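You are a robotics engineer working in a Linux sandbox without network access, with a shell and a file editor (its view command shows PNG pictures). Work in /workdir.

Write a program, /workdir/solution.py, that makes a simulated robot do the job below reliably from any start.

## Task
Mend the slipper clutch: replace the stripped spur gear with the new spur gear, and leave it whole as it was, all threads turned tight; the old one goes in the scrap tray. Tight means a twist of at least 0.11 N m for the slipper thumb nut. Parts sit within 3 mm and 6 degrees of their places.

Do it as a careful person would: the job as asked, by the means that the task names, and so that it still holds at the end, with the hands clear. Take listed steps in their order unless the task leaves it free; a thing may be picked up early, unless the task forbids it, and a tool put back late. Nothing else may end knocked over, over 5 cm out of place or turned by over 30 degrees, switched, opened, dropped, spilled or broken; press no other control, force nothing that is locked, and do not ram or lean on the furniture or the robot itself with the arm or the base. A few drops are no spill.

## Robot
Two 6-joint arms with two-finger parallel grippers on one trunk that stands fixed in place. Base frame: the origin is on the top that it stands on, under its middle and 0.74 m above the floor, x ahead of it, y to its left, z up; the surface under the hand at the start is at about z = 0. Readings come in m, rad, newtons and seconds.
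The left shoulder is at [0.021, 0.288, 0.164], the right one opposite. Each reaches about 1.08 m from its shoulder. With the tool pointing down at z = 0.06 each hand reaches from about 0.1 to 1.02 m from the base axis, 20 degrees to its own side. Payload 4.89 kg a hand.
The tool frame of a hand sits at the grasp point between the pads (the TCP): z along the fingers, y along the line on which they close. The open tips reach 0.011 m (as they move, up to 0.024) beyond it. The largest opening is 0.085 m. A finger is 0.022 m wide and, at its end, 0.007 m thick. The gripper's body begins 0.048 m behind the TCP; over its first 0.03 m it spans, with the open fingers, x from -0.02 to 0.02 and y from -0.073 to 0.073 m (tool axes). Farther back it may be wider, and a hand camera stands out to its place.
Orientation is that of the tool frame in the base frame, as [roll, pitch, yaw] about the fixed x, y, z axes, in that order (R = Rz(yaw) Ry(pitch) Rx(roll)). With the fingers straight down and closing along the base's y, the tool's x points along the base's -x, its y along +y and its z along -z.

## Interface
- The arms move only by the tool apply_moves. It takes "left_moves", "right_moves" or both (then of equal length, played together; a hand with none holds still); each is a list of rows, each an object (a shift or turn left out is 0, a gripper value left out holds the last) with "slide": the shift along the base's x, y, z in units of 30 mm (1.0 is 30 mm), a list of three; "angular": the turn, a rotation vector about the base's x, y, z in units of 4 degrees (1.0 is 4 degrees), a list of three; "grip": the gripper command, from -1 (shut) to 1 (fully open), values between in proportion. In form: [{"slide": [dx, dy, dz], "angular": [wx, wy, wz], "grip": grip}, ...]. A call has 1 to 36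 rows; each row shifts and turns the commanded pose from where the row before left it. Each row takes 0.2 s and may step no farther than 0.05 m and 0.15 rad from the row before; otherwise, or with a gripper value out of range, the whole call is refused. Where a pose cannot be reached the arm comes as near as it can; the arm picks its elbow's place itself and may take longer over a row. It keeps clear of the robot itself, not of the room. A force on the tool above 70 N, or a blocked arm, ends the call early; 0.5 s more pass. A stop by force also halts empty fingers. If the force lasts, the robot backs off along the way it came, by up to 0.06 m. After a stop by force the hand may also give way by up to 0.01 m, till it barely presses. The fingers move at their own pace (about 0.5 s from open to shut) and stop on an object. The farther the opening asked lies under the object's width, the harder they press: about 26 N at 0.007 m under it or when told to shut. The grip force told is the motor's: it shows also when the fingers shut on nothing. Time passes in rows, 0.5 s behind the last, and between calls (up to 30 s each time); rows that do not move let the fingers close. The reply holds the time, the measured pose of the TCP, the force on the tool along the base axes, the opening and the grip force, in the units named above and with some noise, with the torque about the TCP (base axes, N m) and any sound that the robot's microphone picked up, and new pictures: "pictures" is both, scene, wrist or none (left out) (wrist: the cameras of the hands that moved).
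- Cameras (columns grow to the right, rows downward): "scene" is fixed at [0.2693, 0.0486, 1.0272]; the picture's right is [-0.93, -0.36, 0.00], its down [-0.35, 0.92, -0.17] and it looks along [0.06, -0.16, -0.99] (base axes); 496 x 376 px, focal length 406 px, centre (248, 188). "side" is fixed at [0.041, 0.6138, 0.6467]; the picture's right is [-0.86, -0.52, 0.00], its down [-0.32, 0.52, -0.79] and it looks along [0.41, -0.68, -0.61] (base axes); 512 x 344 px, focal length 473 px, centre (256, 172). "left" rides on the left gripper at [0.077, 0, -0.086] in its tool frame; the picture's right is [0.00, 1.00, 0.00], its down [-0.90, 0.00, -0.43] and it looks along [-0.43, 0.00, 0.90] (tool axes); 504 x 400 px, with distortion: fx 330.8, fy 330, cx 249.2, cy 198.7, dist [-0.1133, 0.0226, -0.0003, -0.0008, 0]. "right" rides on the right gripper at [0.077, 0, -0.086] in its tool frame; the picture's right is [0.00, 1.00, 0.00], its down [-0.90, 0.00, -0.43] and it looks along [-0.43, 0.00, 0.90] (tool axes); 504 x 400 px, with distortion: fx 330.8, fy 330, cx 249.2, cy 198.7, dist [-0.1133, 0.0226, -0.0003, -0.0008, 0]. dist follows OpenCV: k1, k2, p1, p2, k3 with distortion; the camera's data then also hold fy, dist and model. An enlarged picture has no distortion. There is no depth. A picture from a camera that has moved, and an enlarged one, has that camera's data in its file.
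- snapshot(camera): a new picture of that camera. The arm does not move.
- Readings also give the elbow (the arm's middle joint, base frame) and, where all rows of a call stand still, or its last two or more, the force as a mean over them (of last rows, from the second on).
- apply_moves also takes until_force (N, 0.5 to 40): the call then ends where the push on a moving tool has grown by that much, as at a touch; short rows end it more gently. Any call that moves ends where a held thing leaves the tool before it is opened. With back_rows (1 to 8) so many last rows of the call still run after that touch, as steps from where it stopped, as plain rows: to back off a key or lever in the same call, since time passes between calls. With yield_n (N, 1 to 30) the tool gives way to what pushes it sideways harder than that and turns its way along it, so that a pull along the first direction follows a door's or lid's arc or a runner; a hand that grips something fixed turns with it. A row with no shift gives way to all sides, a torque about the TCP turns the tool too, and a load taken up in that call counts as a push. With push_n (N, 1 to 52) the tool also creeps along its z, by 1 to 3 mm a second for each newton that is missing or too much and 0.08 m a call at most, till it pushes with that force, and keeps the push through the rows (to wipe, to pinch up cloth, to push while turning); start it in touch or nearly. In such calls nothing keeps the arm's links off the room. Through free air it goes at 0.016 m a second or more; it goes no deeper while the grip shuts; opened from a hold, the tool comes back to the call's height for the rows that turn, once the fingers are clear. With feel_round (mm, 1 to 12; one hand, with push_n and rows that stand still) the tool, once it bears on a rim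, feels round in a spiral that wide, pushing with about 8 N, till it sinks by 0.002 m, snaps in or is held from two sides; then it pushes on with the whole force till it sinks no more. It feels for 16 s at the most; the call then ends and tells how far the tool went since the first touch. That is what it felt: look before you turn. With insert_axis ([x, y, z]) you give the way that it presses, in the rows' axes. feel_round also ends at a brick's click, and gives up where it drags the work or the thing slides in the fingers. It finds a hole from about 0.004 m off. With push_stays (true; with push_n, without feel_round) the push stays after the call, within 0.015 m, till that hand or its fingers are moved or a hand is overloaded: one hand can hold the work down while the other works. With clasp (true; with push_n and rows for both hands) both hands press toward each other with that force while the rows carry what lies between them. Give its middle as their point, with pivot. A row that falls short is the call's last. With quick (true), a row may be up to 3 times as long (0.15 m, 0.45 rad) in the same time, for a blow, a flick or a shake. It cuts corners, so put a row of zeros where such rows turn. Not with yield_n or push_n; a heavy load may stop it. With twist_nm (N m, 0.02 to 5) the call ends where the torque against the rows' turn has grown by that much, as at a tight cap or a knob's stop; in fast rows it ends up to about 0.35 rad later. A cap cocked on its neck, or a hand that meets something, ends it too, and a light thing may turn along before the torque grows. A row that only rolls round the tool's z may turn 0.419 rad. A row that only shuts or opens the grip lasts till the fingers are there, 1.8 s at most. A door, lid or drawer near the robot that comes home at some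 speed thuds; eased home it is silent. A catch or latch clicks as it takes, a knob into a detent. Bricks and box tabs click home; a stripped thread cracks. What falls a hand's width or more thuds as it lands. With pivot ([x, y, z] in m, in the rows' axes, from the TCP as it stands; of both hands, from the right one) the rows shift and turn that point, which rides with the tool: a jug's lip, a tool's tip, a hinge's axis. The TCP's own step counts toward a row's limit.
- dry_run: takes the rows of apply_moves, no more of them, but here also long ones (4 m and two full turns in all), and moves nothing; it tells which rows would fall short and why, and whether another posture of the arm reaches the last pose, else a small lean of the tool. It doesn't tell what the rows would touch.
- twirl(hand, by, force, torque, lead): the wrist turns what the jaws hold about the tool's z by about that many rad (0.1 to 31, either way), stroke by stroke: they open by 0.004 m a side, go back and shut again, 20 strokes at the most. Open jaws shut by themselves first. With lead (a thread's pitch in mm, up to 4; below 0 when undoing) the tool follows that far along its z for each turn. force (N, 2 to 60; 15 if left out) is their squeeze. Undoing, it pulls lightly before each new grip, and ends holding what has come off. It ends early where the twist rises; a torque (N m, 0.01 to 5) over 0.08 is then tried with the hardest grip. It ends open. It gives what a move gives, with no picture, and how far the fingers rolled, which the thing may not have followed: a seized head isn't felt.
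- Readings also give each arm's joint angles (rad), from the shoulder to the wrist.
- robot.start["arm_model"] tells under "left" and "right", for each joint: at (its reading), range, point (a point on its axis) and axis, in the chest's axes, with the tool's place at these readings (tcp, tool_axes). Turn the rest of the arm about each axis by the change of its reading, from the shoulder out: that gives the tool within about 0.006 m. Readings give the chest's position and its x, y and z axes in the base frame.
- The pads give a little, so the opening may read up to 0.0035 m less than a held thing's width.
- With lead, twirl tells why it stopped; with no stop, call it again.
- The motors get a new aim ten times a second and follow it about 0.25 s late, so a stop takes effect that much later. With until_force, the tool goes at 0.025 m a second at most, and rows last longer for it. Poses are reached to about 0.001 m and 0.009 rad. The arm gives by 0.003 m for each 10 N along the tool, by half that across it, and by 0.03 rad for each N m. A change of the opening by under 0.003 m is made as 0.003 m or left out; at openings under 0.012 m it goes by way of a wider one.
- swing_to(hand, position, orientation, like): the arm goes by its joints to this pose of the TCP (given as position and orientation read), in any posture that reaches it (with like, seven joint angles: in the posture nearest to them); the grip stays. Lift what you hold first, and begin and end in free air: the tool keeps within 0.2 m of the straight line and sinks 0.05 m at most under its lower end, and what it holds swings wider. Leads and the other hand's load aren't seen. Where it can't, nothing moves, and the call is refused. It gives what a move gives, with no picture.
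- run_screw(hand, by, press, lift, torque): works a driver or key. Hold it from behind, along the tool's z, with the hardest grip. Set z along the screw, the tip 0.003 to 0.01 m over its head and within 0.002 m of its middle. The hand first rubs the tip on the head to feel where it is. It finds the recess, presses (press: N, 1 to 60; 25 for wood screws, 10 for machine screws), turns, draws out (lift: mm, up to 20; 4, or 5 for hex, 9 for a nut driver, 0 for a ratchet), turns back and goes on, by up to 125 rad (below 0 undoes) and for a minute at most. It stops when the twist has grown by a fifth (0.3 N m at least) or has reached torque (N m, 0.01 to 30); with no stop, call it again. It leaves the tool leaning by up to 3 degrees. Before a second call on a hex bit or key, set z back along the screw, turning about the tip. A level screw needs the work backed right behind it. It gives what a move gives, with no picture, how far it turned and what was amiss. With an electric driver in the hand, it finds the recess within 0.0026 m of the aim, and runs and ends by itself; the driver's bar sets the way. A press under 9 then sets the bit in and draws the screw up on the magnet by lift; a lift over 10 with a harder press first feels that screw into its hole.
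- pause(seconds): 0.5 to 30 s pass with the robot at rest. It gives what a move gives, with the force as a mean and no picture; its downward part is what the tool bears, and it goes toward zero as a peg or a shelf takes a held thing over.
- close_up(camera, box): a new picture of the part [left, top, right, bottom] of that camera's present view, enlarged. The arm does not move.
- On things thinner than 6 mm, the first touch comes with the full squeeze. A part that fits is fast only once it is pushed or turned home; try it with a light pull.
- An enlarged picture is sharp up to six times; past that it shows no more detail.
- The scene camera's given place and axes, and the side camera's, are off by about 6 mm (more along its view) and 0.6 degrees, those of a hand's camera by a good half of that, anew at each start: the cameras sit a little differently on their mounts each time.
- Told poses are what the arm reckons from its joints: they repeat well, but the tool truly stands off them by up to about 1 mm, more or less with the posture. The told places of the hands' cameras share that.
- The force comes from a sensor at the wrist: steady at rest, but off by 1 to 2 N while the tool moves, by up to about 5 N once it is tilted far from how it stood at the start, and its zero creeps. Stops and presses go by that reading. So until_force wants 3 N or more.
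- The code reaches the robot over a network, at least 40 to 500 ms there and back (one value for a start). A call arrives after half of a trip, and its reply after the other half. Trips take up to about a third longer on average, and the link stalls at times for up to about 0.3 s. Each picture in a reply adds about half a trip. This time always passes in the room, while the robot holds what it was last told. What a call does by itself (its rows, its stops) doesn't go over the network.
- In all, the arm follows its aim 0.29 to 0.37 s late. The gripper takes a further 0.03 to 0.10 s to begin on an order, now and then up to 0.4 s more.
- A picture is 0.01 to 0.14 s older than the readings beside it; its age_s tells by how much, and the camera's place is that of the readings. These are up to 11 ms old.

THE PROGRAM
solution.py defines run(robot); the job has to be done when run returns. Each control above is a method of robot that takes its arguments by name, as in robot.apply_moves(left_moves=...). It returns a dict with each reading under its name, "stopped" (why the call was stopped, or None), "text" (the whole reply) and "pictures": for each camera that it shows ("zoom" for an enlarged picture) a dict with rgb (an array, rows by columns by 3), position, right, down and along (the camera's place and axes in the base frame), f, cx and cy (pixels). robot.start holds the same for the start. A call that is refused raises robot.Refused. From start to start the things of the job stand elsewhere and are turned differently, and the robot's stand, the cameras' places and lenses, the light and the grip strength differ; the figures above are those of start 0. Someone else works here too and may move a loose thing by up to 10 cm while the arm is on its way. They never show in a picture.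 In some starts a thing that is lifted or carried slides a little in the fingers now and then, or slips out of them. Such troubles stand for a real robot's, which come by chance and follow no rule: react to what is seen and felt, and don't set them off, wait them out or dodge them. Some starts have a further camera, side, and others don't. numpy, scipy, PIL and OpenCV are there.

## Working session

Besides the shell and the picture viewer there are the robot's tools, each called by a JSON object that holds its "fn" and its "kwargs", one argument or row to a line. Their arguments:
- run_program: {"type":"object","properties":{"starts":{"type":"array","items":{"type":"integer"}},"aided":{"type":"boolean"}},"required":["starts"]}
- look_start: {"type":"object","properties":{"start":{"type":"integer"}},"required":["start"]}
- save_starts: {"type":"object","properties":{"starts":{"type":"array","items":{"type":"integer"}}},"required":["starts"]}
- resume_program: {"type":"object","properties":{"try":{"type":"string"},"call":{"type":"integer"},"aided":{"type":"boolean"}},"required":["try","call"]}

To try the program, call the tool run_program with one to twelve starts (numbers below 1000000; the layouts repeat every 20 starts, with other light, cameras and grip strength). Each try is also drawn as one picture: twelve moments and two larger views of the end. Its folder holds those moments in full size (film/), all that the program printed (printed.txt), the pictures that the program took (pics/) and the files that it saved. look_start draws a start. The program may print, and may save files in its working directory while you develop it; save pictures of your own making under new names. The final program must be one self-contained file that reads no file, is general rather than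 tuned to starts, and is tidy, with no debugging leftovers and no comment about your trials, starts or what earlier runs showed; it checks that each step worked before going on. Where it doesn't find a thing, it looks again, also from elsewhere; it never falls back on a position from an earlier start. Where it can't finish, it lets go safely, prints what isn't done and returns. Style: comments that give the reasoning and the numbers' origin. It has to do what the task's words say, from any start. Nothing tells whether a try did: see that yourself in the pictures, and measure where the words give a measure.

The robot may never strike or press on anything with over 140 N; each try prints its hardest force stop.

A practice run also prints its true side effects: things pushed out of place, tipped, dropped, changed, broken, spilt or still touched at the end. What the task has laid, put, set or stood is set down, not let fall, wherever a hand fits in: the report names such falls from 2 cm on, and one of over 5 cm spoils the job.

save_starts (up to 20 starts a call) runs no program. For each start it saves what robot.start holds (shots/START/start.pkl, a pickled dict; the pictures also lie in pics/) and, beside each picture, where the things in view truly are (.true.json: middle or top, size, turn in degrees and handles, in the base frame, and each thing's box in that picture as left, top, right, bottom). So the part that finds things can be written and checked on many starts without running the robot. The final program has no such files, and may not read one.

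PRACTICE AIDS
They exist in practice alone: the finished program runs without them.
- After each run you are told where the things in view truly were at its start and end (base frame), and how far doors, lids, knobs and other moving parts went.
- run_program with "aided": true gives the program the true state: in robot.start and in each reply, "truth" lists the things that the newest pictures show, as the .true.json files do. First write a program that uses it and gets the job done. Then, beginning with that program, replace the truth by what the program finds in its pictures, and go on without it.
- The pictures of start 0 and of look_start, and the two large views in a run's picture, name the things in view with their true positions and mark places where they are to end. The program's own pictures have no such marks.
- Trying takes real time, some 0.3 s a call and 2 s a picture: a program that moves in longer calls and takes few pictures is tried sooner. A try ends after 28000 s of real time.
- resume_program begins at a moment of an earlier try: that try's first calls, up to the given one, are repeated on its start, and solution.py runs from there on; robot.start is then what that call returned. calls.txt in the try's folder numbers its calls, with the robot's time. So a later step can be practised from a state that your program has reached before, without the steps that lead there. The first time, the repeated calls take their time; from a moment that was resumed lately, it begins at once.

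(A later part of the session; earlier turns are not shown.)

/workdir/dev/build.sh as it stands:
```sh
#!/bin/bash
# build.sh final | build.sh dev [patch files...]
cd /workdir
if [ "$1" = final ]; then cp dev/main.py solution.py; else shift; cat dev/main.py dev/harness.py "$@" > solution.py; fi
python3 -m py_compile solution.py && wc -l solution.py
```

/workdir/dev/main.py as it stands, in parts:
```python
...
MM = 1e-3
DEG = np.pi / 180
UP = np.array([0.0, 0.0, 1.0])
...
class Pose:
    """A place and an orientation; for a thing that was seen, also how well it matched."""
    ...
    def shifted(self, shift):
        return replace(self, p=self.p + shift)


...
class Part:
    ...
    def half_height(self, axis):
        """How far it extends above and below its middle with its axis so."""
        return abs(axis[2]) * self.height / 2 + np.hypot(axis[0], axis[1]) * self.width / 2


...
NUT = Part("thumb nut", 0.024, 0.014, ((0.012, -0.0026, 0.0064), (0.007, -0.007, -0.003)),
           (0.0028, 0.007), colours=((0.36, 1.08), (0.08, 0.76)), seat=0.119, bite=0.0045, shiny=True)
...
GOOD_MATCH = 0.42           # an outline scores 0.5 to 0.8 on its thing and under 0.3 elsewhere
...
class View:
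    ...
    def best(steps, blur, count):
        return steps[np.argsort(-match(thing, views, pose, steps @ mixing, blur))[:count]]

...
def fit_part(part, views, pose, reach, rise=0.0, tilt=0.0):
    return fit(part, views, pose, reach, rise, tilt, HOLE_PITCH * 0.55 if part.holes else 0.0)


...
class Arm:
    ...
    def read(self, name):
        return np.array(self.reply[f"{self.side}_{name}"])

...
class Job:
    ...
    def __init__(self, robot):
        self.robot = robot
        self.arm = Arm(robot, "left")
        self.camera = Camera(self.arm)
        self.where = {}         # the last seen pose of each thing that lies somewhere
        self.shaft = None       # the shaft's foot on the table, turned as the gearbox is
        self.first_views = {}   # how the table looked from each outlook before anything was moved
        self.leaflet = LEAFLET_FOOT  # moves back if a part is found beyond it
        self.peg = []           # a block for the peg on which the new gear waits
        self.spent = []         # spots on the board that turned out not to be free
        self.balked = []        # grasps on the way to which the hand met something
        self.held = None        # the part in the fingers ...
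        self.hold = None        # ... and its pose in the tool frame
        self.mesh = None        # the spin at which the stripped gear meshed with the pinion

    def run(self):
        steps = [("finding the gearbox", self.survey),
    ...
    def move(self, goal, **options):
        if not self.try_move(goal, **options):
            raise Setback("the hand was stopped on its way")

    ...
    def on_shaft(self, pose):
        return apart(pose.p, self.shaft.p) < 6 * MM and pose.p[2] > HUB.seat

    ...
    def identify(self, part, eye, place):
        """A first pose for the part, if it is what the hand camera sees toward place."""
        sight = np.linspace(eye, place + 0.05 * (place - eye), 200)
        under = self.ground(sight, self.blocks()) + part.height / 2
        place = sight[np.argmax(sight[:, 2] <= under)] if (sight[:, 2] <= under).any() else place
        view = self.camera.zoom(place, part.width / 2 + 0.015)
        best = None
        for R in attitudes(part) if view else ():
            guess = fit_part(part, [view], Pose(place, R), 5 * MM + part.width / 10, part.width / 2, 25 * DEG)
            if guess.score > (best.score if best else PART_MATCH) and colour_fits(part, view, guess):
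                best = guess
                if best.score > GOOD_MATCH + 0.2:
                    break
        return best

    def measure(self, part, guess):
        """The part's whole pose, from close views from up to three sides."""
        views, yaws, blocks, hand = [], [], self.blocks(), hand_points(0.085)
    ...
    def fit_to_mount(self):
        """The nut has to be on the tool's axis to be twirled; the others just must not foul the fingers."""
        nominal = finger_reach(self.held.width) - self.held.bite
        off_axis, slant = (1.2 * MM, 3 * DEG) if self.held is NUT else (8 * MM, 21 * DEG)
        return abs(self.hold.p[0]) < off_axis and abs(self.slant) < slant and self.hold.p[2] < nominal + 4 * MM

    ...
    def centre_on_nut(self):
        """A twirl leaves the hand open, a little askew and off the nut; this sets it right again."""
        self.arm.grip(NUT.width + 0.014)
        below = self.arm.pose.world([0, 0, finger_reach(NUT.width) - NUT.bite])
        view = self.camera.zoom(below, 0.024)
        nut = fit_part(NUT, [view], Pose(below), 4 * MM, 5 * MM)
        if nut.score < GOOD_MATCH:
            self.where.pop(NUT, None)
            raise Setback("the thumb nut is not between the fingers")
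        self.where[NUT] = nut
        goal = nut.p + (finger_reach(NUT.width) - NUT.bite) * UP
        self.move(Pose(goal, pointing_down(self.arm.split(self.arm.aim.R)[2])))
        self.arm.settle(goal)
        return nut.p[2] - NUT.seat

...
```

```bash
cd /workdir && grep -v colour runs/028_start54/out.txt | sed -n '/DROP plate/,+95p' | cut -c1-200 | grep -v 'identify.*None'; echo ======;  grep -v colour runs/028_start60/out.txt | grep -B6 -A8 'plate slipped' | cut -c1-200
```

```text
DROP plate at [  1.  -0. 158.] call 216
fitting the plate: the plate slipped out of the fingers
  identify #223 t=522 plate -> [110.6 156.6  -9.1] tilt 73 yaw 0 sc 0.72 | err [  6.5   2.  -24.1] tilt 90
  measure #234 t=542 plate -> None
  identify #237 t=554 plate -> [107.2 156.9  -9. ] tilt 81 yaw 0 sc 0.65 | err [  3.    2.3 -24. ] tilt 90
  identify #238 t=554 plate -> [107.7 135.   18. ] tilt 69 yaw -3 sc 0.36 | err [  3.5 -19.6   3. ] tilt 90
  identify #239 t=554 plate -> [  21.3 -132.3    1.2] tilt 22 yaw -0 sc 0.33 | err [ -82.9 -286.9  -13.8] tilt 90
  identify #240 t=554 plate -> [  28.  -172.6   29.1] tilt 91 yaw 180 sc 0.39 | err [ -76.1 -327.3   14.1] tilt 90
  identify #241 t=554 plate -> [ -29.3 -141.    29.6] tilt 70 yaw -179 sc 0.36 | err [-133.4 -295.6   14.6] tilt 90
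  identify #242 t=554 plate -> [ -10.6 -191.4   18.3] tilt 63 yaw -126 sc 0.65 | err [-114.7 -346.1    3.3] tilt 90
  measure #253 t=582 plate -> None
  measure #263 t=603 plate -> [  -6.8 -197.7    3.6] tilt 88 yaw -173 sc 0.48 | err [-111.  -352.3  -11.4] tilt 90
fitting the plate: the fingers cannot get at the plate
  identify #268 t=618 plate -> [105.1 152.9  19.1] tilt 89 yaw 1 sc 0.70 | err [ 0.9 -1.7  4.1] tilt 90
  measure #279 t=634 plate -> None
  identify #282 t=647 plate -> [106.8 169.1  -5.6] tilt 82 yaw -1 sc 0.65 | err [  2.6  14.5 -20.6] tilt 90
  identify #283 t=647 plate -> [ -33.6 -138.     8.3] tilt 70 yaw -178 sc 0.40 | err [-137.7 -292.6   -6.7] tilt 90
  identify #284 t=647 plate -> [  29.8 -172.4   30.8] tilt 89 yaw -0 sc 0.50 | err [ -74.4 -327.1   15.8] tilt 90
  identify #285 t=647 plate -> [ -12.7 -184.9   30.9] tilt 63 yaw -126 sc 0.59 | err [-116.8 -339.5   15.9] tilt 90
  identify #286 t=647 plate -> [  30.4 -137.8   30.7] tilt 91 yaw 180 sc 0.58 | err [ -73.7 -292.4   15.7] tilt 90
  identify #287 t=647 plate -> [   9.4 -114.1   31. ] tilt 107 yaw -90 sc 0.59 | err [ -94.7 -268.7   16. ] tilt 90
  measure #298 t=677 plate -> None
   SHORT #301 [292.6 -92.1 175. ] [ 0. -0. -0.] off [-0.5  2.   0.1] [-0.4 -0.2  0. ] [0.9 0.2 0.  1.8 2.  1.6 0.9]
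  measure #308 t=698 plate -> None
   SHORT #311 [ 250.2 -104.5  175. ] [ 0. -0.  0.] off [-1.9  1.1 -0.6] [-0.1  0.2 -0.2] [1.  0.2 0.  1.8 2.  1.6 1. ]
  measure #318 t=719 plate -> None
   SHORT #319 [303.1 201.3 310. ] [ 0.1 11.5 -0.3] off [-0.6 -1.7 -0.2] [ 0.3  0.1 -0. ] [ 0.3 -0.4  0.   1.9  1.4  1.5  0.3]
  identify #321 t=732 plate -> [110.5 156.1   3.4] tilt 55 yaw -0 sc 0.49 | err [  6.4   1.5 -11.6] tilt 90
  identify #322 t=732 plate -> [ -18.1 -131.2   10.3] tilt 115 yaw -89 sc 0.40 | err [-122.2 -285.8   -4.7] tilt 90
  identify #323 t=732 plate -> [  16.  -126.5    6.7] tilt 60 yaw -123 sc 0.40 | err [ -88.2 -281.1   -8.3] tilt 90
  identify #324 t=732 plate -> [  28.7 -169.     7.7] tilt 85 yaw 1 sc 0.44 | err [ -75.4 -323.6   -7.3] tilt 90
  identify #325 t=732 plate -> [ -37.7 -149.7   24.7] tilt 91 yaw 179 sc 0.56 | err [-141.8 -304.3    9.7] tilt 90
  measure #337 t=762 plate -> None
   SHORT #340 [291.6 -88.6 175. ] [ 0. -0. -0.] off [1.7 0.7 0.4] [-0.2 -0.2 -0.1] [0.9 0.2 0.  1.8 2.  1.6 0.9]
  measure #347 t=783 plate -> None
  measure #357 t=804 plate -> None
  identify #360 t=817 plate -> [  -4.6 -204.8   -0.3] tilt 63 yaw -125 sc 0.63 | err [-108.7 -359.4  -15.3] tilt 90
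  identify #361 t=817 plate -> [ -12.1 -126.8    0.3] tilt 107 yaw -89 sc 0.64 | err [-116.2 -281.4  -14.7] tilt 90
  identify #362 t=817 plate -> [  30.2 -174.8    9.8] tilt 74 yaw 0 sc 0.53 | err [ -73.9 -329.4   -5.2] tilt 90
  identify #363 t=817 plate -> [ -34.  -169.1   16.6] tilt 84 yaw -0 sc 0.67 | err [-138.1 -323.7    1.6] tilt 90
  measure #374 t=846 plate -> [ -10.6 -207.2    1.5] tilt 74 yaw -140 sc 0.47 | err [-114.7 -361.8  -13.5] tilt 90
fitting the plate: the fingers cannot get at the plate
  identify #379 t=859 plate -> [110.2 156.2  -8.8] tilt 73 yaw 0 sc 0.69 | err [  6.1   1.5 -23.8] tilt 90
  measure #390 t=878 plate -> None
  identify #393 t=889 plate -> [104.7 158.2   7.6] tilt 82 yaw -0 sc 0.65 | err [ 0.5  3.5 -7.4] tilt 90
  identify #394 t=889 plate -> [ -35.3 -149.9    0.1] tilt 70 yaw -180 sc 0.42 | err [-139.4 -304.6  -14.9] tilt 90
  identify #395 t=889 plate -> [  29.3 -178.3   23.5] tilt 92 yaw -179 sc 0.52 | err [ -74.8 -333.     8.5] tilt 90
  identify #396 t=889 plate -> [ -10.  -187.8   25.7] tilt 63 yaw -126 sc 0.64 | err [-114.1 -342.4   10.7] tilt 90
  identify #397 t=889 plate -> [  29.6 -137.9   30.1] tilt 90 yaw 178 sc 0.47 | err [ -74.5 -292.5   15.1] tilt 90
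  identify #398 t=889 plate -> [ -39.8 -165.7    6. ] tilt 99 yaw 178 sc 0.55 | err [-143.9 -320.3   -9. ] tilt 90
  measure #409 t=918 plate -> [104.7 154.1  16.1] tilt 90 yaw 6 sc 0.50 | err [ 0.6 -0.5  1.1] tilt 90
  plan_grasp #427 t=918 plate -> [ 96.3 153.8  35.5] tilt 155 yaw 2 sc 0.00 0.0460
  see #432 t=938 plate -> [104.8 153.8  16.1] tilt 90 yaw 6 sc 0.61 | err [ 0.7 -0.9  1.1] tilt 90
   SHORT #433 [359.2 233.9  35.5] [   0.8  -25.  -178.1] off [ 1.   1.2 -1.9] [-0.   0.1 -0.1] [ 0.3  0.1  0.   2.8  3.2  1.7 -2.9]
  see #434 t=941 plate -> [104.6 154.5  16.1] tilt 90 yaw 6 sc 0.52 | err [ 0.5 -0.1  1.1] tilt 90
  set_down #446 t=975 [ 66.4 200.9  35.9] tilt 140 yaw 90 sc 0.00 -> [ 66.5 186.6  19.8] tilt 25 yaw 90 sc 0.00
  see #447 t=975 plate -> [ 66.7 186.5  13.5] tilt 0 yaw 0 sc 0.76 | err [ 0.6 -1.1 -0.5] tilt 0
  plan_grasp #448 t=975 plate -> [ 66.7 186.5  33.5] tilt 180 yaw 90 sc 0.00 0.0460
  see #454 t=986 plate -> [ 66.7 186.8  13.5] tilt 0 yaw 0 sc 0.86 | err [ 0.5 -0.8 -0.5] tilt 0
  see #456 t=990 plate -> [ 66.7 187.   13.5] tilt 0 yaw 0 sc 0.83 | err [ 0.5 -0.7 -0.5] tilt 0
   SHORT #460 [330.1 267.6 175. ] [ -0.    0.  -90.2] off [-0.6 -0.7 -2.6] [-0.3 -0.3 -0.1] [ 0.1 -0.5  0.   2.4  1.9  1.6 -1.5]
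  see #463 t=1007 new gear -> [-0.1  0.3 85. ] tilt 0 yaw 18 sc 0.69 | err [ 0.8 -1.3  0. ] tilt 0
  see #465 t=1009 plate -> [  0.2  -0.2 130.2] tilt 1 yaw 0 sc 0.70 | err [ 0.  -1.6 -0.8] tilt 0
   apply_moves #472 t=1024  [0.2627, 0.0812, 0.1133] [0.4, 0.5, 0.6] [-0.01, 0.14, 0.01] stopped in row 3 (left hand): it sank and bears again, or is held from 
  see #476 t=1028 plate -> [ 0.1  0.5 93.5] tilt 0 yaw 0 sc 0.77 | err [-0.1 -0.9 -0.5] tilt 0
  plan_grasp #477 t=1028 spring -> [74.3 31.9 34.3] tilt 180 yaw 45 sc 0.00 0.0280
  see #482 t=1038 spring -> [73.6 31.  16. ] tilt 0 yaw 0 sc 0.89 | err [-0.6 -1.3  0. ] tilt 0
  see #484 t=1042 spring -> [73.1 31.2 16. ] tilt 0 yaw 0 sc 0.80 | err [-1.1 -1.1  0. ] tilt 0
  see #494 t=1061 plate -> [ 0.3  0.2 93.5] tilt 0 yaw 0 sc 0.77 | err [ 0.1 -1.1 -0.5] tilt 0
  see #496 t=1063 spring -> [  0.   -0.7 132.4] tilt 0 yaw 45 sc 0.73 | err [ 0.1 -1.8 -0.6] tilt 0
  see #505 t=1078 spring -> [  0.4  -0.5 105. ] tilt 0 yaw 0 sc 0.75 | err [ 0.5 -1.6  0. ] tilt 0
  plan_grasp #506 t=1078 thumb nut -> [ 68.4 110.9  35.3] tilt 180 yaw 90 sc 0.00 0.0380
  see #511 t=1088 thumb nut -> [ 68.6 110.9  16. ] tilt 0 yaw 0 sc 0.78 | err [-0.3 -1.2  0. ] tilt 0
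  see #513 t=1091 thumb nut -> [ 68.6 110.8  16. ] tilt 0 yaw 0 sc 0.94 | err [-0.3 -1.3  0. ] tilt 0
   SHORT #520 [331.7 191.4 175. ] [ -0.    0.  -90.2] off [ 0.6 -0.5 -1.6] [ 0.1  0.2 -0.2] [ 0.3 -0.3  0.   2.3  2.   1.6 -1.3]
  see #523 t=1110 plate -> [ 0.1 -0.1 93.5] tilt 0 yaw 0 sc 0.68 | err [ 0.2 -1.2 -0.5] tilt 0
  see #525 t=1112 thumb nut -> [  0.6   0.3 133.5] tilt 1 yaw 0 sc 0.74 | err [-0.2 -0.9 -0.5] tilt 0
   apply_moves #528 t=1123  [0.2622, 0.0809, 0.1435] [3.6, -0.2, -0.2] [0.09, 0.24, 0.0] stopped in row 3 (left hand): it sank and bears again, or is held from 
   twirl #530 t=1186 17.453 [0.2623, 0.0819, 0.1404] [1.5, 0.0, -0.7] [0.01, 0.21, 0.01] None 
  centre_on_nut #537 t=1192  -> 0.0019
   twirl #538 t=1253 15.708 [0.2623, 0.082, 0.137] [1.0, -0.4, -1.3] [0.05, 0.14, 0.02] None 
  centre_on_nut #542 t=1257  -> 0.0000
   twirl #543 t=1291 4.852 [0.2622, 0.0821, 0.1378] [0.8, 0.3, -0.6] [-0.04, 0.11, 0.0] the twist at the wrist rose to the torque asked for 
  centre_on_nut #547 t=1296  -> -0.0001
  plan_grasp #548 t=1296 thumb nut -> [ -0.9   0.5 138.2] tilt 180 yaw 90 sc 0.00 0.0380
  see #554 t=1302 thumb nut -> [ -0.9   0.5 118.9] tilt 0 yaw 0 sc 0.72 | err [ 0.3 -0.7 -0.1] tilt 0
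  see #556 t=1305 thumb nut -> [ -0.8   0.1 118.9] tilt 0 yaw 0 sc 0.83 | err [ 0.4 -1.1 -0.1] tilt 0
   twists [0.0, 0.14, 0.15, 0.18, 0.22] 0.015
  centre_on_nut #574 t=1325  -> -0.0000
  find_tray #579 t=1331  -> [  -1.1 -162.2   27. ] tilt 0 yaw -0 sc 0.91
  scrapped #580 t=1331  -> True
The clutch is mended.
END t=1335 calls=581 cpu=205
======
  set_down #147 t=396 [75.2 30.4 33.7] tilt 180 yaw -135 sc 0.00 -> [74.7 29.7 16. ] tilt 0 yaw 135 sc 0.00
  see #148 t=396 spring -> [75.  29.2 16. ] tilt 0 yaw 0 sc 0.87 | err [ 0.8 -0.4  0. ] tilt 0
  plan_grasp #149 t=396 plate -> [  0.    0.  113.5] tilt 180 yaw 90 sc 0.00 0.0460
  see #155 t=406 plate -> [ 0.1  0.2 93.5] tilt 0 yaw 0 sc 0.72 | err [-0.  -0.4 -0.5] tilt 0
  see #157 t=409 plate -> [ 0.5  0.3 93.5] tilt 0 yaw 0 sc 0.69 | err [ 0.3 -0.3 -0.5] tilt 0
   apply_moves #168 t=428  [0.3275, 0.1635, 0.0676] [0.1, -0.4, 0.6] [0.07, 0.02, 0.01] stopped in row 5 (left hand): the held thing left the tool; the comman 
taking off the plate: the plate slipped out of the fingers
  identify #173 t=434 plate -> [ 65.5 181.1  12. ] tilt 2 yaw -0 sc 0.89 | err [-0.7 -1.5 -2. ] tilt 0
  measure #184 t=447 plate -> [ 65.7 182.5  13.5] tilt 0 yaw -0 sc 0.57 | err [-0.4 -0.2 -0.5] tilt 0
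  plan_grasp #185 t=447 plate -> [ 65.7 182.5  33.5] tilt 180 yaw 90 sc 0.00 0.0460
  see #190 t=465 plate -> [ 66.  182.4  13.5] tilt 0 yaw -0 sc 0.77 | err [-0.1 -0.2 -0.5] tilt 0
  see #192 t=468 plate -> [ 66.2 182.2  13.5] tilt 0 yaw -0 sc 0.79 | err [ 0.1 -0.4 -0.5] tilt 0
   SHORT #199 [328.3 163.2 175. ] [ -0.    0.  -90.1] off [ 0.4 -0.5 -2.4] [-0.1 -0.   0. ] [ 0.4 -0.3  0.   2.2  2.   1.6 -1.2]
   apply_moves #204 t=492  [0.1951, 0.1482, 0.078] [-0.1, -0.5, -0.1] [0.08, 0.0, 0.0] stopped in row 4 (left hand): the held thing left the tool; the comman 
taking off the plate: the plate slipped out of the fingers
  identify #209 t=498 plate -> [-67.6 165.4  11.1] tilt 4 yaw 0 sc 0.83 | err [-0.8 -2.2 -2.9] tilt 0
  measure #220 t=511 plate -> [-67.4 166.7  13.5] tilt 0 yaw -0 sc 0.56 | err [-0.6 -0.9 -0.5] tilt 0
  plan_grasp #221 t=511 plate -> [-67.4 166.7  33.5] tilt 180 yaw 90 sc 0.00 0.0460
  see #226 t=529 plate -> [-67.1 166.4  13.5] tilt 0 yaw -0 sc 0.84 | err [-0.3 -1.2 -0.5] tilt 0
  see #228 t=533 plate -> [-66.9 166.5  13.5] tilt 0 yaw -0 sc 0.79 | err [-0.1 -1.2 -0.5] tilt 0
   SHORT #231 [194.7 147.8 175. ] [ -0.  -0. -90.] off [ 0.3 -0.5  2.2] [ 0.  -0.3  0.3] [ 0.7 -0.5  0.   2.4  1.9  1.6 -0.9]
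  set_down #239 t=561 [ 66.1 -95.6  34. ] tilt 180 yaw 90 sc 0.00 -> [ 66.7 -95.8  13.7] tilt 0 yaw 0 sc 0.00
  see #240 t=561 plate -> [ 66.7 -95.7  13.5] tilt 0 yaw 0 sc 0.84 | err [-0.5 -1.3 -0.5] tilt 0
```

```bash
cd /workdir && python3 - <<'E'
s=open('dev/main.py').read()
def rep(a,b):
    global s
    assert s.count(a)==1,(s.count(a),a)
    s=s.replace(a,b)
rep('''        """The nut has to be on the tool's axis to be twirled; the others just must not foul the fingers."""
''','''        """The fingers must not foul the gearbox, and must be able to straighten round the nut."""
''')
rep("(1.2 * MM, 3 * DEG) if self.held is NUT","(3.5 * MM, 8 * DEG) if self.held is NUT")
rep('''        self.held = None
        for _ in range(6):
''','''        self.held = None
        if abs(self.hold.p[0]) > 1.2 * MM or abs(self.slant) > 3 * DEG:
            self.centre_on_nut()  # it has slid in the fingers, and a twirl turns about the tool's axis
        for _ in range(6):
''')
rep('''        """A twirl leaves the hand open, a little askew and off the nut; this sets it right again."""
''','''        """Opens the fingers and sets them true to the nut, as after a twirl; returns its height over its seat."""
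''')
rep("nut = fit_part(NUT, [view], Pose(below), 4 * MM, 5 * MM)","nut = fit_part(NUT, [view], Pose(below), 5 * MM, 5 * MM)")
rep('''                if best.score > GOOD_MATCH + 0.2:
                    break
        return best
''','''                if best.score > GOOD_MATCH + 0.2:
                    break
        if best:  # one view tells the distance poorly, but the part cannot be sunk in the table
            sunk = max(part.half_height(best.axis) - best.p[2], 0)
            return best.shifted(sunk * (eye - best.p) / (eye - best.p)[2])
''')
open('dev/main.py','w').write(s)
E
cat > dev/p_off.py <<'E'

def patch(job):
    """Takes the nut off-centre and askew when it is fetched from the board."""
    import zlib
    rng = np.random.default_rng(zlib.crc32(job.robot.start['pictures']['scene']['rgb'].tobytes()))
    close_on = Job.close_on
    def close2(self, part):
        if part is NUT and not self.on_shaft(self.where[part]):
            dx, a = rng.choice([-1, 1]) * rng.uniform(1.5, 3) * MM, rng.uniform(-6, 6) * DEG
            t = self.arm.aim; c = self.where[part].p; R = Rot.from_rotvec(t.R.apply([0, a, 0]))
            self.move(Pose(c + R.apply(t.p - c) + t.R.apply([dx, 0, 0]) + MM * UP, R * t.R))
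            print('OFF %.1f mm %.1f deg' % (dx / MM, a / DEG))
        return close_on(self, part)
    Job.close_on = close2
E
dev/build.sh dev dev/p_off.py
```

```text
1440 solution.py
```

{"fn": "run_program", "kwargs": {
  "starts": [51,58,53,62,63,64,65,66,67,68],
  "aided": true
}}

```text
start 51: the program ran to its end; ended at 769 s after 320 calls; force stops 0; side effects: none; picture: runs/029_start51/film.png
truly, at the start (base frame, m): new spur gear middle [0.312, 0.217, 0.02], turned -90.0 degrees; slipper plate middle [0.312, 0.082, 0.093], turned -90.0 degrees; slipper thumb nut middle [0.312, 0.082, 0.119], turned -90.0 degrees; stripped spur gear middle [0.312, 0.082, 0.085], turned -90.0 degrees; scrap tray top [0.312, -0.078, 0.013], turned -90.0 degrees; leaflet middle [0.581, 0.149, 0.133], turned -78.0 degrees; scrap tray middle [0.312, -0.078, 0.018], turned -90.0 degrees; clamped gearbox middle [0.304, 0.078, 0.065], turned -90.0 degrees; repair board middle [0.312, 0.082, 0.012], turned -90.0 degrees
truly, at the end (base frame, m): new spur gear middle [0.311, 0.081, 0.085], turned -90.0 degrees; slipper plate middle [0.311, 0.081, 0.093], turned -90.0 degrees; slipper spring middle [0.312, 0.082, 0.105], turned -82.0 degrees; slipper thumb nut middle [0.311, 0.082, 0.119], turned 57.0 degrees; stripped spur gear middle [0.31, -0.077, 0.016], turned 0.0 degrees; scrap tray top [0.312, -0.077, 0.013], turned -90.0 degrees; clamped gearbox middle [0.303, 0.078, 0.065], turned -90.0 degrees; repair board middle [0.312, 0.082, 0.012], turned -90.0 degrees; leaflet middle [0.581, 0.149, 0.133], turned -78.0 degrees; scrap tray middle [0.312, -0.077, 0.018], turned -90.0 degrees
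OFF 1.8 mm -5.7 deg
The clutch is mended.
END t=769 calls=320 cpu=19

start 58: the program ran to its end; ended at 837 s after 345 calls; force stops 0; side effects: none; picture: runs/029_start58/film.png
truly, at the start (base frame, m): new spur gear middle [0.312, 0.067, 0.02], turned -90.0 degrees; slipper plate middle [0.312, -0.068, 0.093], turned -90.0 degrees; slipper thumb nut middle [0.312, -0.068, 0.119], turned -90.0 degrees; stripped spur gear middle [0.312, -0.068, 0.085], turned -90.0 degrees; scrap tray top [0.312, -0.228, 0.013], turned -90.0 degrees; leaflet middle [0.592, -0.091, 0.133], turned -97.0 degrees; clamped gearbox middle [0.304, -0.072, 0.065], turned -90.0 degrees; repair board middle [0.312, -0.068, 0.012], turned -90.0 degrees
truly, at the end (base frame, m): new spur gear middle [0.311, -0.068, 0.085], turned -90.0 degrees; slipper plate middle [0.311, -0.068, 0.093], turned -134.0 degrees; slipper thumb nut middle [0.312, -0.067, 0.119], turned 59.0 degrees; stripped spur gear middle [0.311, -0.227, 0.016], turned 0.0 degrees; scrap tray top [0.312, -0.227, 0.013], turned -90.0 degrees; clamped gearbox middle [0.304, -0.071, 0.065], turned -90.0 degrees; repair board middle [0.312, -0.068, 0.012], turned -90.0 degrees; leaflet middle [0.592, -0.091, 0.133], turned -97.0 degrees; scrap tray middle [0.312, -0.227, 0.018], turned -90.0 degrees
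fitting the plate: the plate is not where it should be
OFF -1.9 mm -4.3 deg
The clutch is mended.
END t=837 calls=345 cpu=21

start 53: the program ran to its end; ended at 854 s after 345 calls; force stops 0; side effects: none; picture: runs/029_start53/film.png
truly, at the start (base frame, m): new spur gear middle [0.262, 0.217, 0.02], turned -90.0 degrees; slipper plate middle [0.262, 0.082, 0.093], turned -90.0 degrees; slipper spring middle [0.262, 0.082, 0.105], turned -90.0 degrees; slipper thumb nut middle [0.262, 0.082, 0.119], turned -90.0 degrees; stripped spur gear middle [0.262, 0.082, 0.085], turned -90.0 degrees; scrap tray top [0.262, -0.078, 0.013], turned -90.0 degrees; leaflet middle [0.537, 0.02, 0.133], turned -99.0 degrees; scrap tray middle [0.262, -0.078, 0.018], turned -90.0 degrees; clamped gearbox middle [0.254, 0.078, 0.065], turned -90.0 degrees; repair board middle [0.262, 0.082, 0.012], turned -90.0 degrees
truly, at the end (base frame, m): new spur gear middle [0.262, 0.082, 0.085], turned -90.0 degrees; slipper plate middle [0.262, 0.083, 0.093], turned -90.0 degrees; slipper spring middle [0.262, 0.083, 0.105], turned -68.0 degrees; slipper thumb nut middle [0.262, 0.082, 0.119], turned 55.0 degrees; stripped spur gear middle [0.261, -0.078, 0.016], turned 0.0 degrees; scrap tray top [0.262, -0.078, 0.013], turned -90.0 degrees; clamped gearbox middle [0.254, 0.078, 0.065], turned -90.0 degrees; repair board middle [0.262, 0.082, 0.012], turned -90.0 degrees; leaflet middle [0.537, 0.02, 0.133], turned -99.0 degrees; scrap tray middle [0.262, -0.078, 0.018], turned -90.0 degrees
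screwing on the thumb nut: the thumb nut is not where it should be
OFF -1.8 mm 2.1 deg
The clutch is mended.
END t=854 calls=345 cpu=21

start 62: the program ran to its end; ended at 875 s after 349 calls; force stops 0; side effects: none; picture: runs/029_start62/film.png
truly, at the start (base frame, m): new spur gear middle [0.312, 0.217, 0.02], turned -90.0 degrees; slipper plate middle [0.312, 0.082, 0.093], turned -90.0 degrees; slipper thumb nut middle [0.312, 0.082, 0.119], turned -90.0 degrees; stripped spur gear middle [0.312, 0.082, 0.085], turned -90.0 degrees; scrap tray top [0.312, -0.078, 0.013], turned -90.0 degrees; leaflet middle [0.559, 0.176, 0.133], turned -85.0 degrees; clamped gearbox middle [0.304, 0.078, 0.065], turned -90.0 degrees; scrap tray middle [0.312, -0.078, 0.018], turned -90.0 degrees; repair board middle [0.312, 0.082, 0.012], turned -90.0 degrees
truly, at the end (base frame, m): new spur gear middle [0.311, 0.082, 0.085], turned -90.0 degrees; slipper plate middle [0.311, 0.083, 0.093], turned -90.0 degrees; slipper spring middle [0.311, 0.083, 0.105], turned -91.0 degrees; slipper thumb nut middle [0.311, 0.082, 0.119], turned 45.0 degrees; stripped spur gear middle [0.31, -0.077, 0.016], turned 1.0 degrees; scrap tray top [0.312, -0.077, 0.013], turned -90.0 degrees; clamped gearbox middle [0.303, 0.078, 0.065], turned -90.0 degrees; leaflet middle [0.559, 0.176, 0.133], turned -85.0 degrees; repair board middle [0.312, 0.082, 0.012], turned -90.0 degrees; scrap tray middle [0.312, -0.077, 0.018], turned -90.0 degrees
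fitting the plate: the plate is not where it should be
OFF 2.1 mm -4.6 deg
The clutch is mended.
END t=875 calls=349 cpu=22

start 63: the program ran to its end; ended at 805 s after 331 calls; force stops 0; side effects: none; picture: runs/029_start63/film.png
truly, at the start (base frame, m): new spur gear middle [0.212, 0.067, 0.02], turned -90.0 degrees; slipper plate middle [0.212, -0.068, 0.093], turned -90.0 degrees; slipper spring middle [0.212, -0.068, 0.105], turned -90.0 degrees; slipper thumb nut middle [0.212, -0.068, 0.119], turned -90.0 degrees; stripped spur gear middle [0.212, -0.068, 0.085], turned -90.0 degrees; scrap tray top [0.212, -0.228, 0.013], turned -90.0 degrees; leaflet middle [0.469, -0.166, 0.133], turned -97.0 degrees
truly, at the end (base frame, m): new spur gear middle [0.212, -0.068, 0.085], turned -97.0 degrees; slipper plate middle [0.212, -0.068, 0.093], turned -90.0 degrees; slipper spring middle [0.212, -0.069, 0.105], turned -68.0 degrees; slipper thumb nut middle [0.212, -0.068, 0.119], turned -124.0 degrees; stripped spur gear middle [0.211, -0.226, 0.016], turned 175.0 degrees; scrap tray top [0.212, -0.227, 0.013], turned -90.0 degrees; clamped gearbox middle [0.204, -0.072, 0.065], turned -90.0 degrees; repair board middle [0.212, -0.068, 0.012], turned -90.0 degrees; leaflet middle [0.469, -0.166, 0.133], turned -97.0 degrees; scrap tray middle [0.212, -0.227, 0.018], turned -90.0 degrees
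OFF -2.2 mm -3.6 deg
The clutch is mended.
END t=804 calls=331 cpu=19

start 64: the program ran to its end; ended at 818 s after 357 calls; force stops 0; side effects: none; picture: runs/029_start64/film.png
truly, at the start (base frame, m): new spur gear middle [0.162, 0.117, 0.02], turned -90.0 degrees; slipper plate middle [0.162, -0.018, 0.093], turned -90.0 degrees; slipper thumb nut middle [0.162, -0.018, 0.119], turned -90.0 degrees; stripped spur gear middle [0.162, -0.018, 0.085], turned -90.0 degrees; scrap tray top [0.162, -0.178, 0.013], turned -90.0 degrees; leaflet middle [0.435, 0.084, 0.133], turned -103.0 degrees
truly, at the end (base frame, m): new spur gear middle [0.161, -0.018, 0.085], turned -90.0 degrees; slipper plate middle [0.161, -0.017, 0.093], turned -91.0 degrees; slipper thumb nut middle [0.162, -0.018, 0.119], turned -124.0 degrees; stripped spur gear middle [0.162, -0.178, 0.016], turned 0.0 degrees; scrap tray top [0.162, -0.178, 0.013], turned -90.0 degrees; clamped gearbox middle [0.154, -0.022, 0.065], turned -90.0 degrees; repair board middle [0.162, -0.018, 0.012], turned -90.0 degrees; leaflet middle [0.435, 0.084, 0.133], turned -103.0 degrees; scrap tray middle [0.162, -0.178, 0.018], turned -90.0 degrees
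OFF 2.7 mm 1.6 deg
screwing on the thumb nut: the thumb nut shifted in the fingers
OFF 1.7 mm 4.4 deg
The clutch is mended.
END t=818 calls=357 cpu=20

start 65: the program ran to its end; ended at 831 s after 342 calls; force stops 0; side effects: none; picture: runs/029_start65/film.png
truly, at the start (base frame, m): new spur gear middle [0.162, 0.217, 0.02], turned -90.0 degrees; slipper plate middle [0.162, 0.082, 0.093], turned -90.0 degrees; slipper thumb nut middle [0.162, 0.082, 0.119], turned -90.0 degrees; stripped spur gear middle [0.162, 0.082, 0.085], turned -90.0 degrees; scrap tray top [0.162, -0.078, 0.013], turned -90.0 degrees; leaflet middle [0.451, 0.085, 0.133], turned -86.0 degrees; clamped gearbox middle [0.154, 0.078, 0.065], turned -90.0 degrees; scrap tray middle [0.162, -0.078, 0.018], turned -90.0 degrees; repair board middle [0.162, 0.082, 0.012], turned -90.0 degrees
truly, at the end (base frame, m): new spur gear middle [0.163, 0.083, 0.085], turned -90.0 degrees; slipper plate middle [0.162, 0.083, 0.093], turned -77.0 degrees; slipper thumb nut middle [0.162, 0.083, 0.119], turned 62.0 degrees; stripped spur gear middle [0.161, -0.078, 0.016], turned 0.0 degrees; scrap tray top [0.162, -0.078, 0.013], turned -90.0 degrees; clamped gearbox middle [0.154, 0.079, 0.065], turned -90.0 degrees; repair board middle [0.162, 0.082, 0.012], turned -90.0 degrees; leaflet middle [0.451, 0.085, 0.133], turned -86.0 degrees; scrap tray middle [0.162, -0.078, 0.018], turned -90.0 degrees
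OFF -1.5 mm -3.5 deg
The clutch is mended.
END t=831 calls=342 cpu=19

start 66: the program ran to its end; ended at 773 s after 331 calls; force stops 0; side effects: none; picture: runs/029_start66/film.png
truly, at the start (base frame, m): new spur gear middle [0.162, 0.167, 0.02], turned -90.0 degrees; slipper plate middle [0.162, 0.032, 0.093], turned -90.0 degrees; slipper spring middle [0.162, 0.032, 0.105], turned -90.0 degrees; slipper thumb nut middle [0.162, 0.032, 0.119], turned -90.0 degrees; stripped spur gear middle [0.162, 0.032, 0.085], turned -90.0 degrees; scrap tray top [0.162, -0.128, 0.013], turned -90.0 degrees; leaflet middle [0.425, 0.037, 0.133], turned -84.0 degrees
truly, at the end (base frame, m): new spur gear middle [0.161, 0.032, 0.085], turned -90.0 degrees; slipper plate middle [0.161, 0.032, 0.093], turned -90.0 degrees; slipper spring middle [0.16, 0.032, 0.105], turned -91.0 degrees; slipper thumb nut middle [0.161, 0.033, 0.119], turned 67.0 degrees; stripped spur gear middle [0.159, -0.129, 0.016], turned -1.0 degrees; scrap tray top [0.162, -0.128, 0.013], turned -90.0 degrees; clamped gearbox middle [0.153, 0.029, 0.065], turned -90.0 degrees; leaflet middle [0.425, 0.037, 0.133], turned -84.0 degrees; repair board middle [0.162, 0.032, 0.012], turned -90.0 degrees; scrap tray middle [0.162, -0.128, 0.018], turned -90.0 degrees
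OFF -2.7 mm -5.9 deg
The clutch is mended.
END t=773 calls=331 cpu=19

start 67: the program ran to its end; ended at 991 s after 366 calls; force stops 0; side effects: none; picture: runs/029_start67/film.png
truly, at the start (base frame, m): new spur gear middle [0.262, 0.117, 0.02], turned -90.0 degrees; slipper plate middle [0.262, -0.018, 0.093], turned -90.0 degrees; slipper thumb nut middle [0.262, -0.018, 0.119], turned -90.0 degrees; stripped spur gear middle [0.262, -0.018, 0.085], turned -90.0 degrees; scrap tray top [0.262, -0.178, 0.013], turned -90.0 degrees; leaflet middle [0.547, 0.012, 0.133], turned -94.0 degrees; clamped gearbox middle [0.254, -0.022, 0.065], turned -90.0 degrees; repair board middle [0.262, -0.018, 0.012], turned -90.0 degrees
truly, at the end (base frame, m): new spur gear middle [0.262, -0.017, 0.085], turned -90.0 degrees; slipper plate middle [0.262, -0.017, 0.093], turned -90.0 degrees; slipper thumb nut middle [0.262, -0.017, 0.119], turned 54.0 degrees; stripped spur gear middle [0.261, -0.178, 0.016], turned -1.0 degrees; scrap tray top [0.262, -0.178, 0.013], turned -90.0 degrees; clamped gearbox middle [0.254, -0.021, 0.065], turned -90.0 degrees; repair board middle [0.262, -0.018, 0.012], turned -90.0 degrees; leaflet middle [0.547, 0.012, 0.133], turned -94.0 degrees; scrap tray middle [0.262, -0.178, 0.018], turned -90.0 degrees
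fitting the spring: nothing is under the spring
OFF -2.2 mm -2.8 deg
The clutch is mended.
END t=991 calls=366 cpu=20

start 68: the program ran to its end; ended at 904 s after 324 calls; force stops 0; side effects: none; picture: runs/029_start68/film.png
truly, at the start (base frame, m): new spur gear middle [0.162, 0.167, 0.02], turned -90.0 degrees; slipper plate middle [0.162, 0.032, 0.093], turned -90.0 degrees; slipper thumb nut middle [0.162, 0.032, 0.119], turned -90.0 degrees; stripped spur gear middle [0.162, 0.032, 0.085], turned -90.0 degrees; scrap tray top [0.162, -0.128, 0.013], turned -90.0 degrees; leaflet middle [0.411, 0.147, 0.133], turned -84.0 degrees; clamped gearbox middle [0.154, 0.028, 0.065], turned -90.0 degrees; scrap tray middle [0.162, -0.128, 0.018], turned -90.0 degrees
truly, at the end (base frame, m): new spur gear middle [0.162, 0.033, 0.085], turned -91.0 degrees; slipper plate middle [0.163, 0.033, 0.093], turned -91.0 degrees; slipper thumb nut middle [0.162, 0.033, 0.119], turned 56.0 degrees; stripped spur gear middle [0.163, -0.127, 0.016], turned 0.0 degrees; scrap tray top [0.162, -0.127, 0.013], turned -90.0 degrees; clamped gearbox middle [0.154, 0.029, 0.065], turned -90.0 degrees; repair board middle [0.162, 0.032, 0.012], turned -90.0 degrees; leaflet middle [0.411, 0.147, 0.133], turned -84.0 degrees; scrap tray middle [0.162, -0.127, 0.018], turned -90.0 degrees
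OFF 2.1 mm -4.9 deg
The clutch is mended.
END t=904 calls=324 cpu=19
```

```bash
cd /workdir && grep -v colour runs/029_start67/out.txt | grep -B12 -A16 'nothing is under' | cut -c1-200; for s in 51 63 66 68; do echo == $s; grep -v colour runs/029_start$s/out.txt | sed -n '/^OFF/,/twists/p' | cut -c1-190; done; grep -h 'colour spring' runs/029_start51/out.txt; grep -h twists runs/029*/out.txt
```

```text
  see #198 t=527 plate -> [ 66.  184.8  13.5] tilt 0 yaw 0 sc 0.76 | err [ 0.   0.2 -0.5] tilt 0
   SHORT #205 [327.8 166.5 175. ] [ -0.   -0.  -89.9] off [ 0.3 -0.1 -1.9] [-0.1  0.1  0.2] [ 0.4 -0.3  0.   2.3  2.   1.6 -1.2]
  see #208 t=549 new gear -> [ 0.4 -0.3 85. ] tilt 0 yaw 18 sc 0.69 | err [0.4 0.1 0. ] tilt 0
  see #210 t=551 plate -> [ -0.2  -1.5 130.7] tilt 1 yaw 0 sc 0.75 | err [ 0.2 -1.5 -1.3] tilt 0
   apply_moves #214 t=565  [0.2624, -0.0176, 0.113] [-0.6, 0.0, 1.5] [0.04, -0.07, 0.03] stopped in row 3 (left hand): it sank and bears again, or is held from 
  see #218 t=570 plate -> [ 0.1  0.5 93.5] tilt 0 yaw 0 sc 0.73 | err [ 0.5  0.6 -0.5] tilt 0
  plan_grasp #219 t=570 spring -> [74.3 97.2 38. ] tilt 180 yaw 90 sc 0.00 0.0280
  see #224 t=581 spring -> [73.9 96.9 16. ] tilt 0 yaw 0 sc 0.91 | err [ 0.3 -0.1  0. ] tilt 0
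  see #226 t=585 spring -> [74.1 97.  16. ] tilt 0 yaw 0 sc 0.83 | err [0.5 0.1 0. ] tilt 0
  see #233 t=602 plate -> [ 0.1  0.5 93.5] tilt 0 yaw 0 sc 0.71 | err [ 0.5  0.5 -0.5] tilt 0
  see #235 t=605 spring -> [ -0.2  -3.8 129.6] tilt 4 yaw 0 sc 0.80 | err [ 0.4 -4.3 -4.4] tilt 0
   SHORT #242 [336.3  85.1  36.9] [ -3.3  -0.  -89.9] off [-0.1  1.4 -1.9] [-0.1  0.1 -0.1] [ 0.5  0.1  0.   2.3  2.5  1.5 -1. ]
fitting the spring: nothing is under the spring
  set_down #252 t=649 [67.9 31.8 42.9] tilt 177 yaw -180 sc 0.00 -> [73.8 30.7 12.1] tilt 1 yaw 90 sc 0.00
  see #253 t=649 spring -> [70.4 31.3 16. ] tilt 0 yaw 0 sc 0.93 | err [ 0.9 -0.1  0. ] tilt 0
  plan_grasp #254 t=649 spring -> [70.4 31.3 34.3] tilt 180 yaw 158 sc 0.00 0.0280
  see #260 t=662 spring -> [70.2 31.4 16. ] tilt 0 yaw 0 sc 0.95 | err [ 0.8 -0.1  0. ] tilt 0
  see #262 t=666 spring -> [70.3 31.3 16. ] tilt 0 yaw 0 sc 0.78 | err [ 0.9 -0.2  0. ] tilt 0
  see #272 t=688 plate -> [-0.1  0.2 93.5] tilt 0 yaw 0 sc 0.73 | err [ 0.4  0.7 -0.5] tilt 0
  see #274 t=690 spring -> [  0.2  -0.  134.8] tilt 0 yaw -68 sc 0.64 | err [-0.4 -0.3 -0.2] tilt 1
  see #279 t=702 spring -> [  0.7   0.5 105. ] tilt 0 yaw 0 sc 0.76 | err [0.1 0.2 0. ] tilt 0
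  plan_grasp #280 t=702 thumb nut -> [-69.6 109.6  35.3] tilt 180 yaw 90 sc 0.00 0.0380
  see #285 t=714 thumb nut -> [-69.8 109.5  16. ] tilt 0 yaw 0 sc 0.77 | err [-0.4  0.3  0. ] tilt 0
  see #287 t=718 thumb nut -> [-69.6 109.3  16. ] tilt 0 yaw 0 sc 0.91 | err [-0.3  0.   0. ] tilt 0
OFF -2.2 mm -2.8 deg
   SHORT #295 [192.7  89.9 175. ] [ -2.8  -0.  -89.9] off [ 0.5 -0.3 -2. ] [ 0.1 -0.2 -0.1] [ 0.8 -0.4  0.   2.3  2.   1.5 -0.8]
  see #298 t=740 plate -> [ 0.3 -0.4 93.5] tilt 0 yaw 0 sc 0.64 | err [ 0.6  0.3 -0.5] tilt 0
  see #300 t=743 thumb nut -> [  0.   -0.  134.1] tilt 0 yaw 0 sc 0.71 | err [-0.3 -0.7  0.1] tilt 0
   apply_moves #303 t=754  [0.2619, -0.0192, 0.1438] [1.6, -1.2, 0.1] [0.04, 0.07, 0.03] stopped in row 3 (left hand): it sank and bears again, or is held from 
== 51
OFF 1.8 mm -5.7 deg
   SHORT #248 [380.3 194.7 175. ] [ -5.7   0.  -90. ] off [ 0.  -0.5 -2.3] [-0.  -0.   0.1] [ 0.2 -0.2  0.   2.2  2.   1.5 -1.4]
  see #251 t=549 plate -> [-0.4  0.1 93.5] tilt 0 yaw 0 sc 0.64 | err [-1.  -0.1 -0.5] tilt 0
  see #253 t=550 thumb nut -> [ -0.6  -0.1 135.3] tilt 1 yaw 1 sc 0.68 | err [-0.6 -0.2  0.3] tilt 1
  centre_on_nut #263 t=561  -> 0.0058
   twirl #264 t=623 17.453 [0.3109, 0.0823, 0.1416] [1.0, 0.2, -0.7] [-0.02, 0.12, 0.02] None 
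  centre_on_nut #271 t=629  -> 0.0033
   twirl #272 t=689 15.708 [0.3115, 0.0823, 0.1395] [1.3, -0.5, 0.2] [0.1, 0.18, 0.01] None 
  centre_on_nut #278 t=694  -> 0.0012
   twirl #279 t=728 4.398 [0.311, 0.0816, 0.1393] [0.5, -0.6, 0.1] [0.08, 0.06, 0.01] the twist at the wrist rose to the torque asked for 
  centre_on_nut #286 t=733  -> 0.0010
  plan_grasp #287 t=733 thumb nut -> [ -0.5   0.2 139.3] tilt 180 yaw 90 sc 0.00 0.0380
  see #293 t=739 thumb nut -> [ -0.3   0.5 120. ] tilt 0 yaw 0 sc 0.70 | err [-0.3  0.4  1. ] tilt 0
  see #295 t=742 thumb nut -> [ -0.3   0.5 120. ] tilt 0 yaw 0 sc 0.77 | err [-0.3  0.4  1. ] tilt 0
   twists [0.0, 0.14, 0.07, 0.13, 0.21] 0.0
== 63
OFF -2.2 mm -3.6 deg
  see #263 t=583 plate -> [-0.1 -0.3 93.5] tilt 0 yaw 0 sc 0.66 | err [-0.4  1.4 -0.5] tilt 0
  see #265 t=585 thumb nut -> [  0.2  -0.7 133.4] tilt 0 yaw -0 sc 0.72 | err [-0.2  0.7 -0.6] tilt 0
  centre_on_nut #278 t=599  -> 0.0049
   twirl #279 t=661 17.802 [0.2122, -0.0669, 0.1404] [-0.1, -0.2, 0.4] [0.03, -0.02, 0.0] None 
  centre_on_nut #286 t=667  -> 0.0022
   twirl #287 t=726 15.708 [0.2124, -0.0669, 0.1382] [-0.1, -0.1, 0.4] [0.0, -0.01, 0.01] None 
  centre_on_nut #294 t=732  -> 0.0003
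   twirl #295 t=766 4.416 [0.2124, -0.0669, 0.1378] [-0.2, 0.1, 0.6] [-0.02, -0.01, 0.0] the twist at the wrist rose to the torque asked for 
  centre_on_nut #298 t=768  -> -0.0003
  plan_grasp #299 t=768 thumb nut -> [ -0.9   0.2 138. ] tilt 180 yaw 90 sc 0.00 0.0380
  see #305 t=775 thumb nut -> [ -0.8  -0.1 118.7] tilt 0 yaw 0 sc 0.70 | err [-0.2  1.3 -0.3] tilt 0
  see #307 t=778 thumb nut -> [ -0.7   0.1 118.7] tilt 0 yaw 0 sc 0.87 | err [-0.1  1.5 -0.3] tilt 0
   twists [0.0, 0.17, 0.11, 0.12, 0.23] 0.02
== 66
OFF -2.7 mm -5.9 deg
   SHORT #267 [230.6 137.9 175. ] [ -5.9   0.  -90. ] off [ 0.5 -0.6 -2. ] [ 0.1  0.2 -0.2] [ 0.5 -0.5  0.   2.4  2.   1.5 -1. ]
  see #270 t=562 plate -> [ 0.  -0.1 93.5] tilt 0 yaw 0 sc 0.65 | err [-0.6 -1.  -0.5] tilt 0
  see #272 t=564 thumb nut -> [  0.6  -0.5 134.1] tilt 0 yaw -0 sc 0.62 | err [-0.  -0.5  0.1] tilt 0
  centre_on_nut #285 t=577  -> 0.0048
   twirl #286 t=638 17.802 [0.1614, 0.0324, 0.1414] [1.0, 0.4, -1.3] [-0.06, 0.15, 0.01] None 
  centre_on_nut #293 t=644  -> 0.0023
   twirl #294 t=713 18.85 [0.1614, 0.0318, 0.137] [0.6, 0.8, -1.2] [-0.11, 0.09, 0.02] None 
  centre_on_nut #297 t=716  -> -0.0001
   twirl #298 t=738 1.414 [0.161, 0.032, 0.1382] [0.8, 0.4, -1.3] [-0.05, 0.1, 0.01] the twist at the wrist rose to the torque asked for 
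  centre_on_nut #301 t=741  -> -0.0001
  plan_grasp #302 t=741 thumb nut -> [ -0.6   0.8 138.2] tilt 180 yaw 90 sc 0.00 0.0380
  see #308 t=746 thumb nut -> [ -0.6   0.7 118.9] tilt 0 yaw 0 sc 0.71 | err [-0.2 -0.3 -0.1] tilt 0
  see #310 t=750 thumb nut -> [ -0.5   1.  118.9] tilt 0 yaw 0 sc 0.86 | err [-0.1  0.  -0.1] tilt 0
   twists [0.0, 0.18, 0.24] 0.015
== 68
OFF 2.1 mm -4.9 deg
   SHORT #252 [232.3 147.1 175. ] [ -4.9   0.  -90. ] off [ 0.4 -0.2 -2. ] [-0.3 -0.1  0.1] [ 0.5 -0.5  0.   2.4  1.9  1.5 -1.1]
  see #255 t=656 plate -> [-0.2 -0.  93.5] tilt 0 yaw 0 sc 0.65 | err [-0.2  0.1 -0.5] tilt 0
  see #257 t=658 thumb nut -> [ -0.1  -1.4 134.5] tilt 2 yaw 0 sc 0.72 | err [ 0.7 -0.3 -0.5] tilt 1
  centre_on_nut #267 t=674  -> 0.0050
   twirl #268 t=736 17.802 [0.1617, 0.0328, 0.1403] [0.3, -0.3, 0.2] [0.03, 0.04, 0.0] None 
  centre_on_nut #275 t=745  -> 0.0024
   twirl #276 t=805 15.708 [0.1617, 0.033, 0.1382] [0.6, -0.5, 0.1] [0.06, 0.09, 0.01] None 
  centre_on_nut #283 t=814  -> 0.0004
   twirl #284 t=847 4.416 [0.162, 0.0332, 0.1372] [0.5, -0.8, 0.4] [0.12, 0.08, 0.01] the twist at the wrist rose to the torque asked for 
  centre_on_nut #291 t=856  -> -0.0004
  plan_grasp #292 t=856 thumb nut -> [ -0.2   0.3 137.9] tilt 180 yaw 90 sc 0.00 0.0380
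  see #298 t=864 thumb nut -> [ -0.4   0.4 118.6] tilt 0 yaw 0 sc 0.69 | err [ 0.5  0.5 -0.4] tilt 0
  see #300 t=868 thumb nut -> [ -0.1   0.3 118.6] tilt 0 yaw 0 sc 0.87 | err [ 0.7  0.4 -0.4] tilt 0
   twists [0.0, 0.11, 0.07, 0.19, 0.23] 0.02
    colour spring 0.97 [104.85467529296875, 101.37093353271484, 90.279296875] [0.03, 0.08]
    colour spring 0.88 [50.63744354248047, 47.78448486328125, 44.431640625] [0.01, 0.07]
    colour spring 0.94 [87.52539825439453, 83.625, 75.724609375] [0.03, 0.09]
    colour spring 0.94 [91.06098175048828, 85.80718994140625, 77.955078125] [0.03, 0.09]
    colour spring 0.88 [62.9383430480957, 63.69255447387695, 55.951171875] [0.03, 0.09]
    colour spring 0.88 [46.222877502441406, 46.958091735839844, 44.59765625] [0.02, 0.06]
    colour spring 0.97 [110.82833099365234, 105.8558349609375, 94.841796875] [0.04, 0.07]
   twists [0.0, 0.14, 0.07, 0.13, 0.21] 0.0
   twists [0.0, 0.07, 0.17, 0.14, 0.21] 0.022500000000000003
   twists [0.0, 0.13, 0.15, 0.2] 0.0175
   twists [0.0, 0.16, 0.18] -0.0025
   twists [0.0, 0.17, 0.11, 0.12, 0.23] 0.02
   twists [0.0, 0.24] 0.0125
   twists [0.0, 0.13, 0.15, 0.22] 0.03
   twists [0.0, 0.18, 0.24] 0.015
   twists [0.0, 0.22] 0.025
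   twists [0.0, 0.11, 0.07, 0.19, 0.23] 0.02
```

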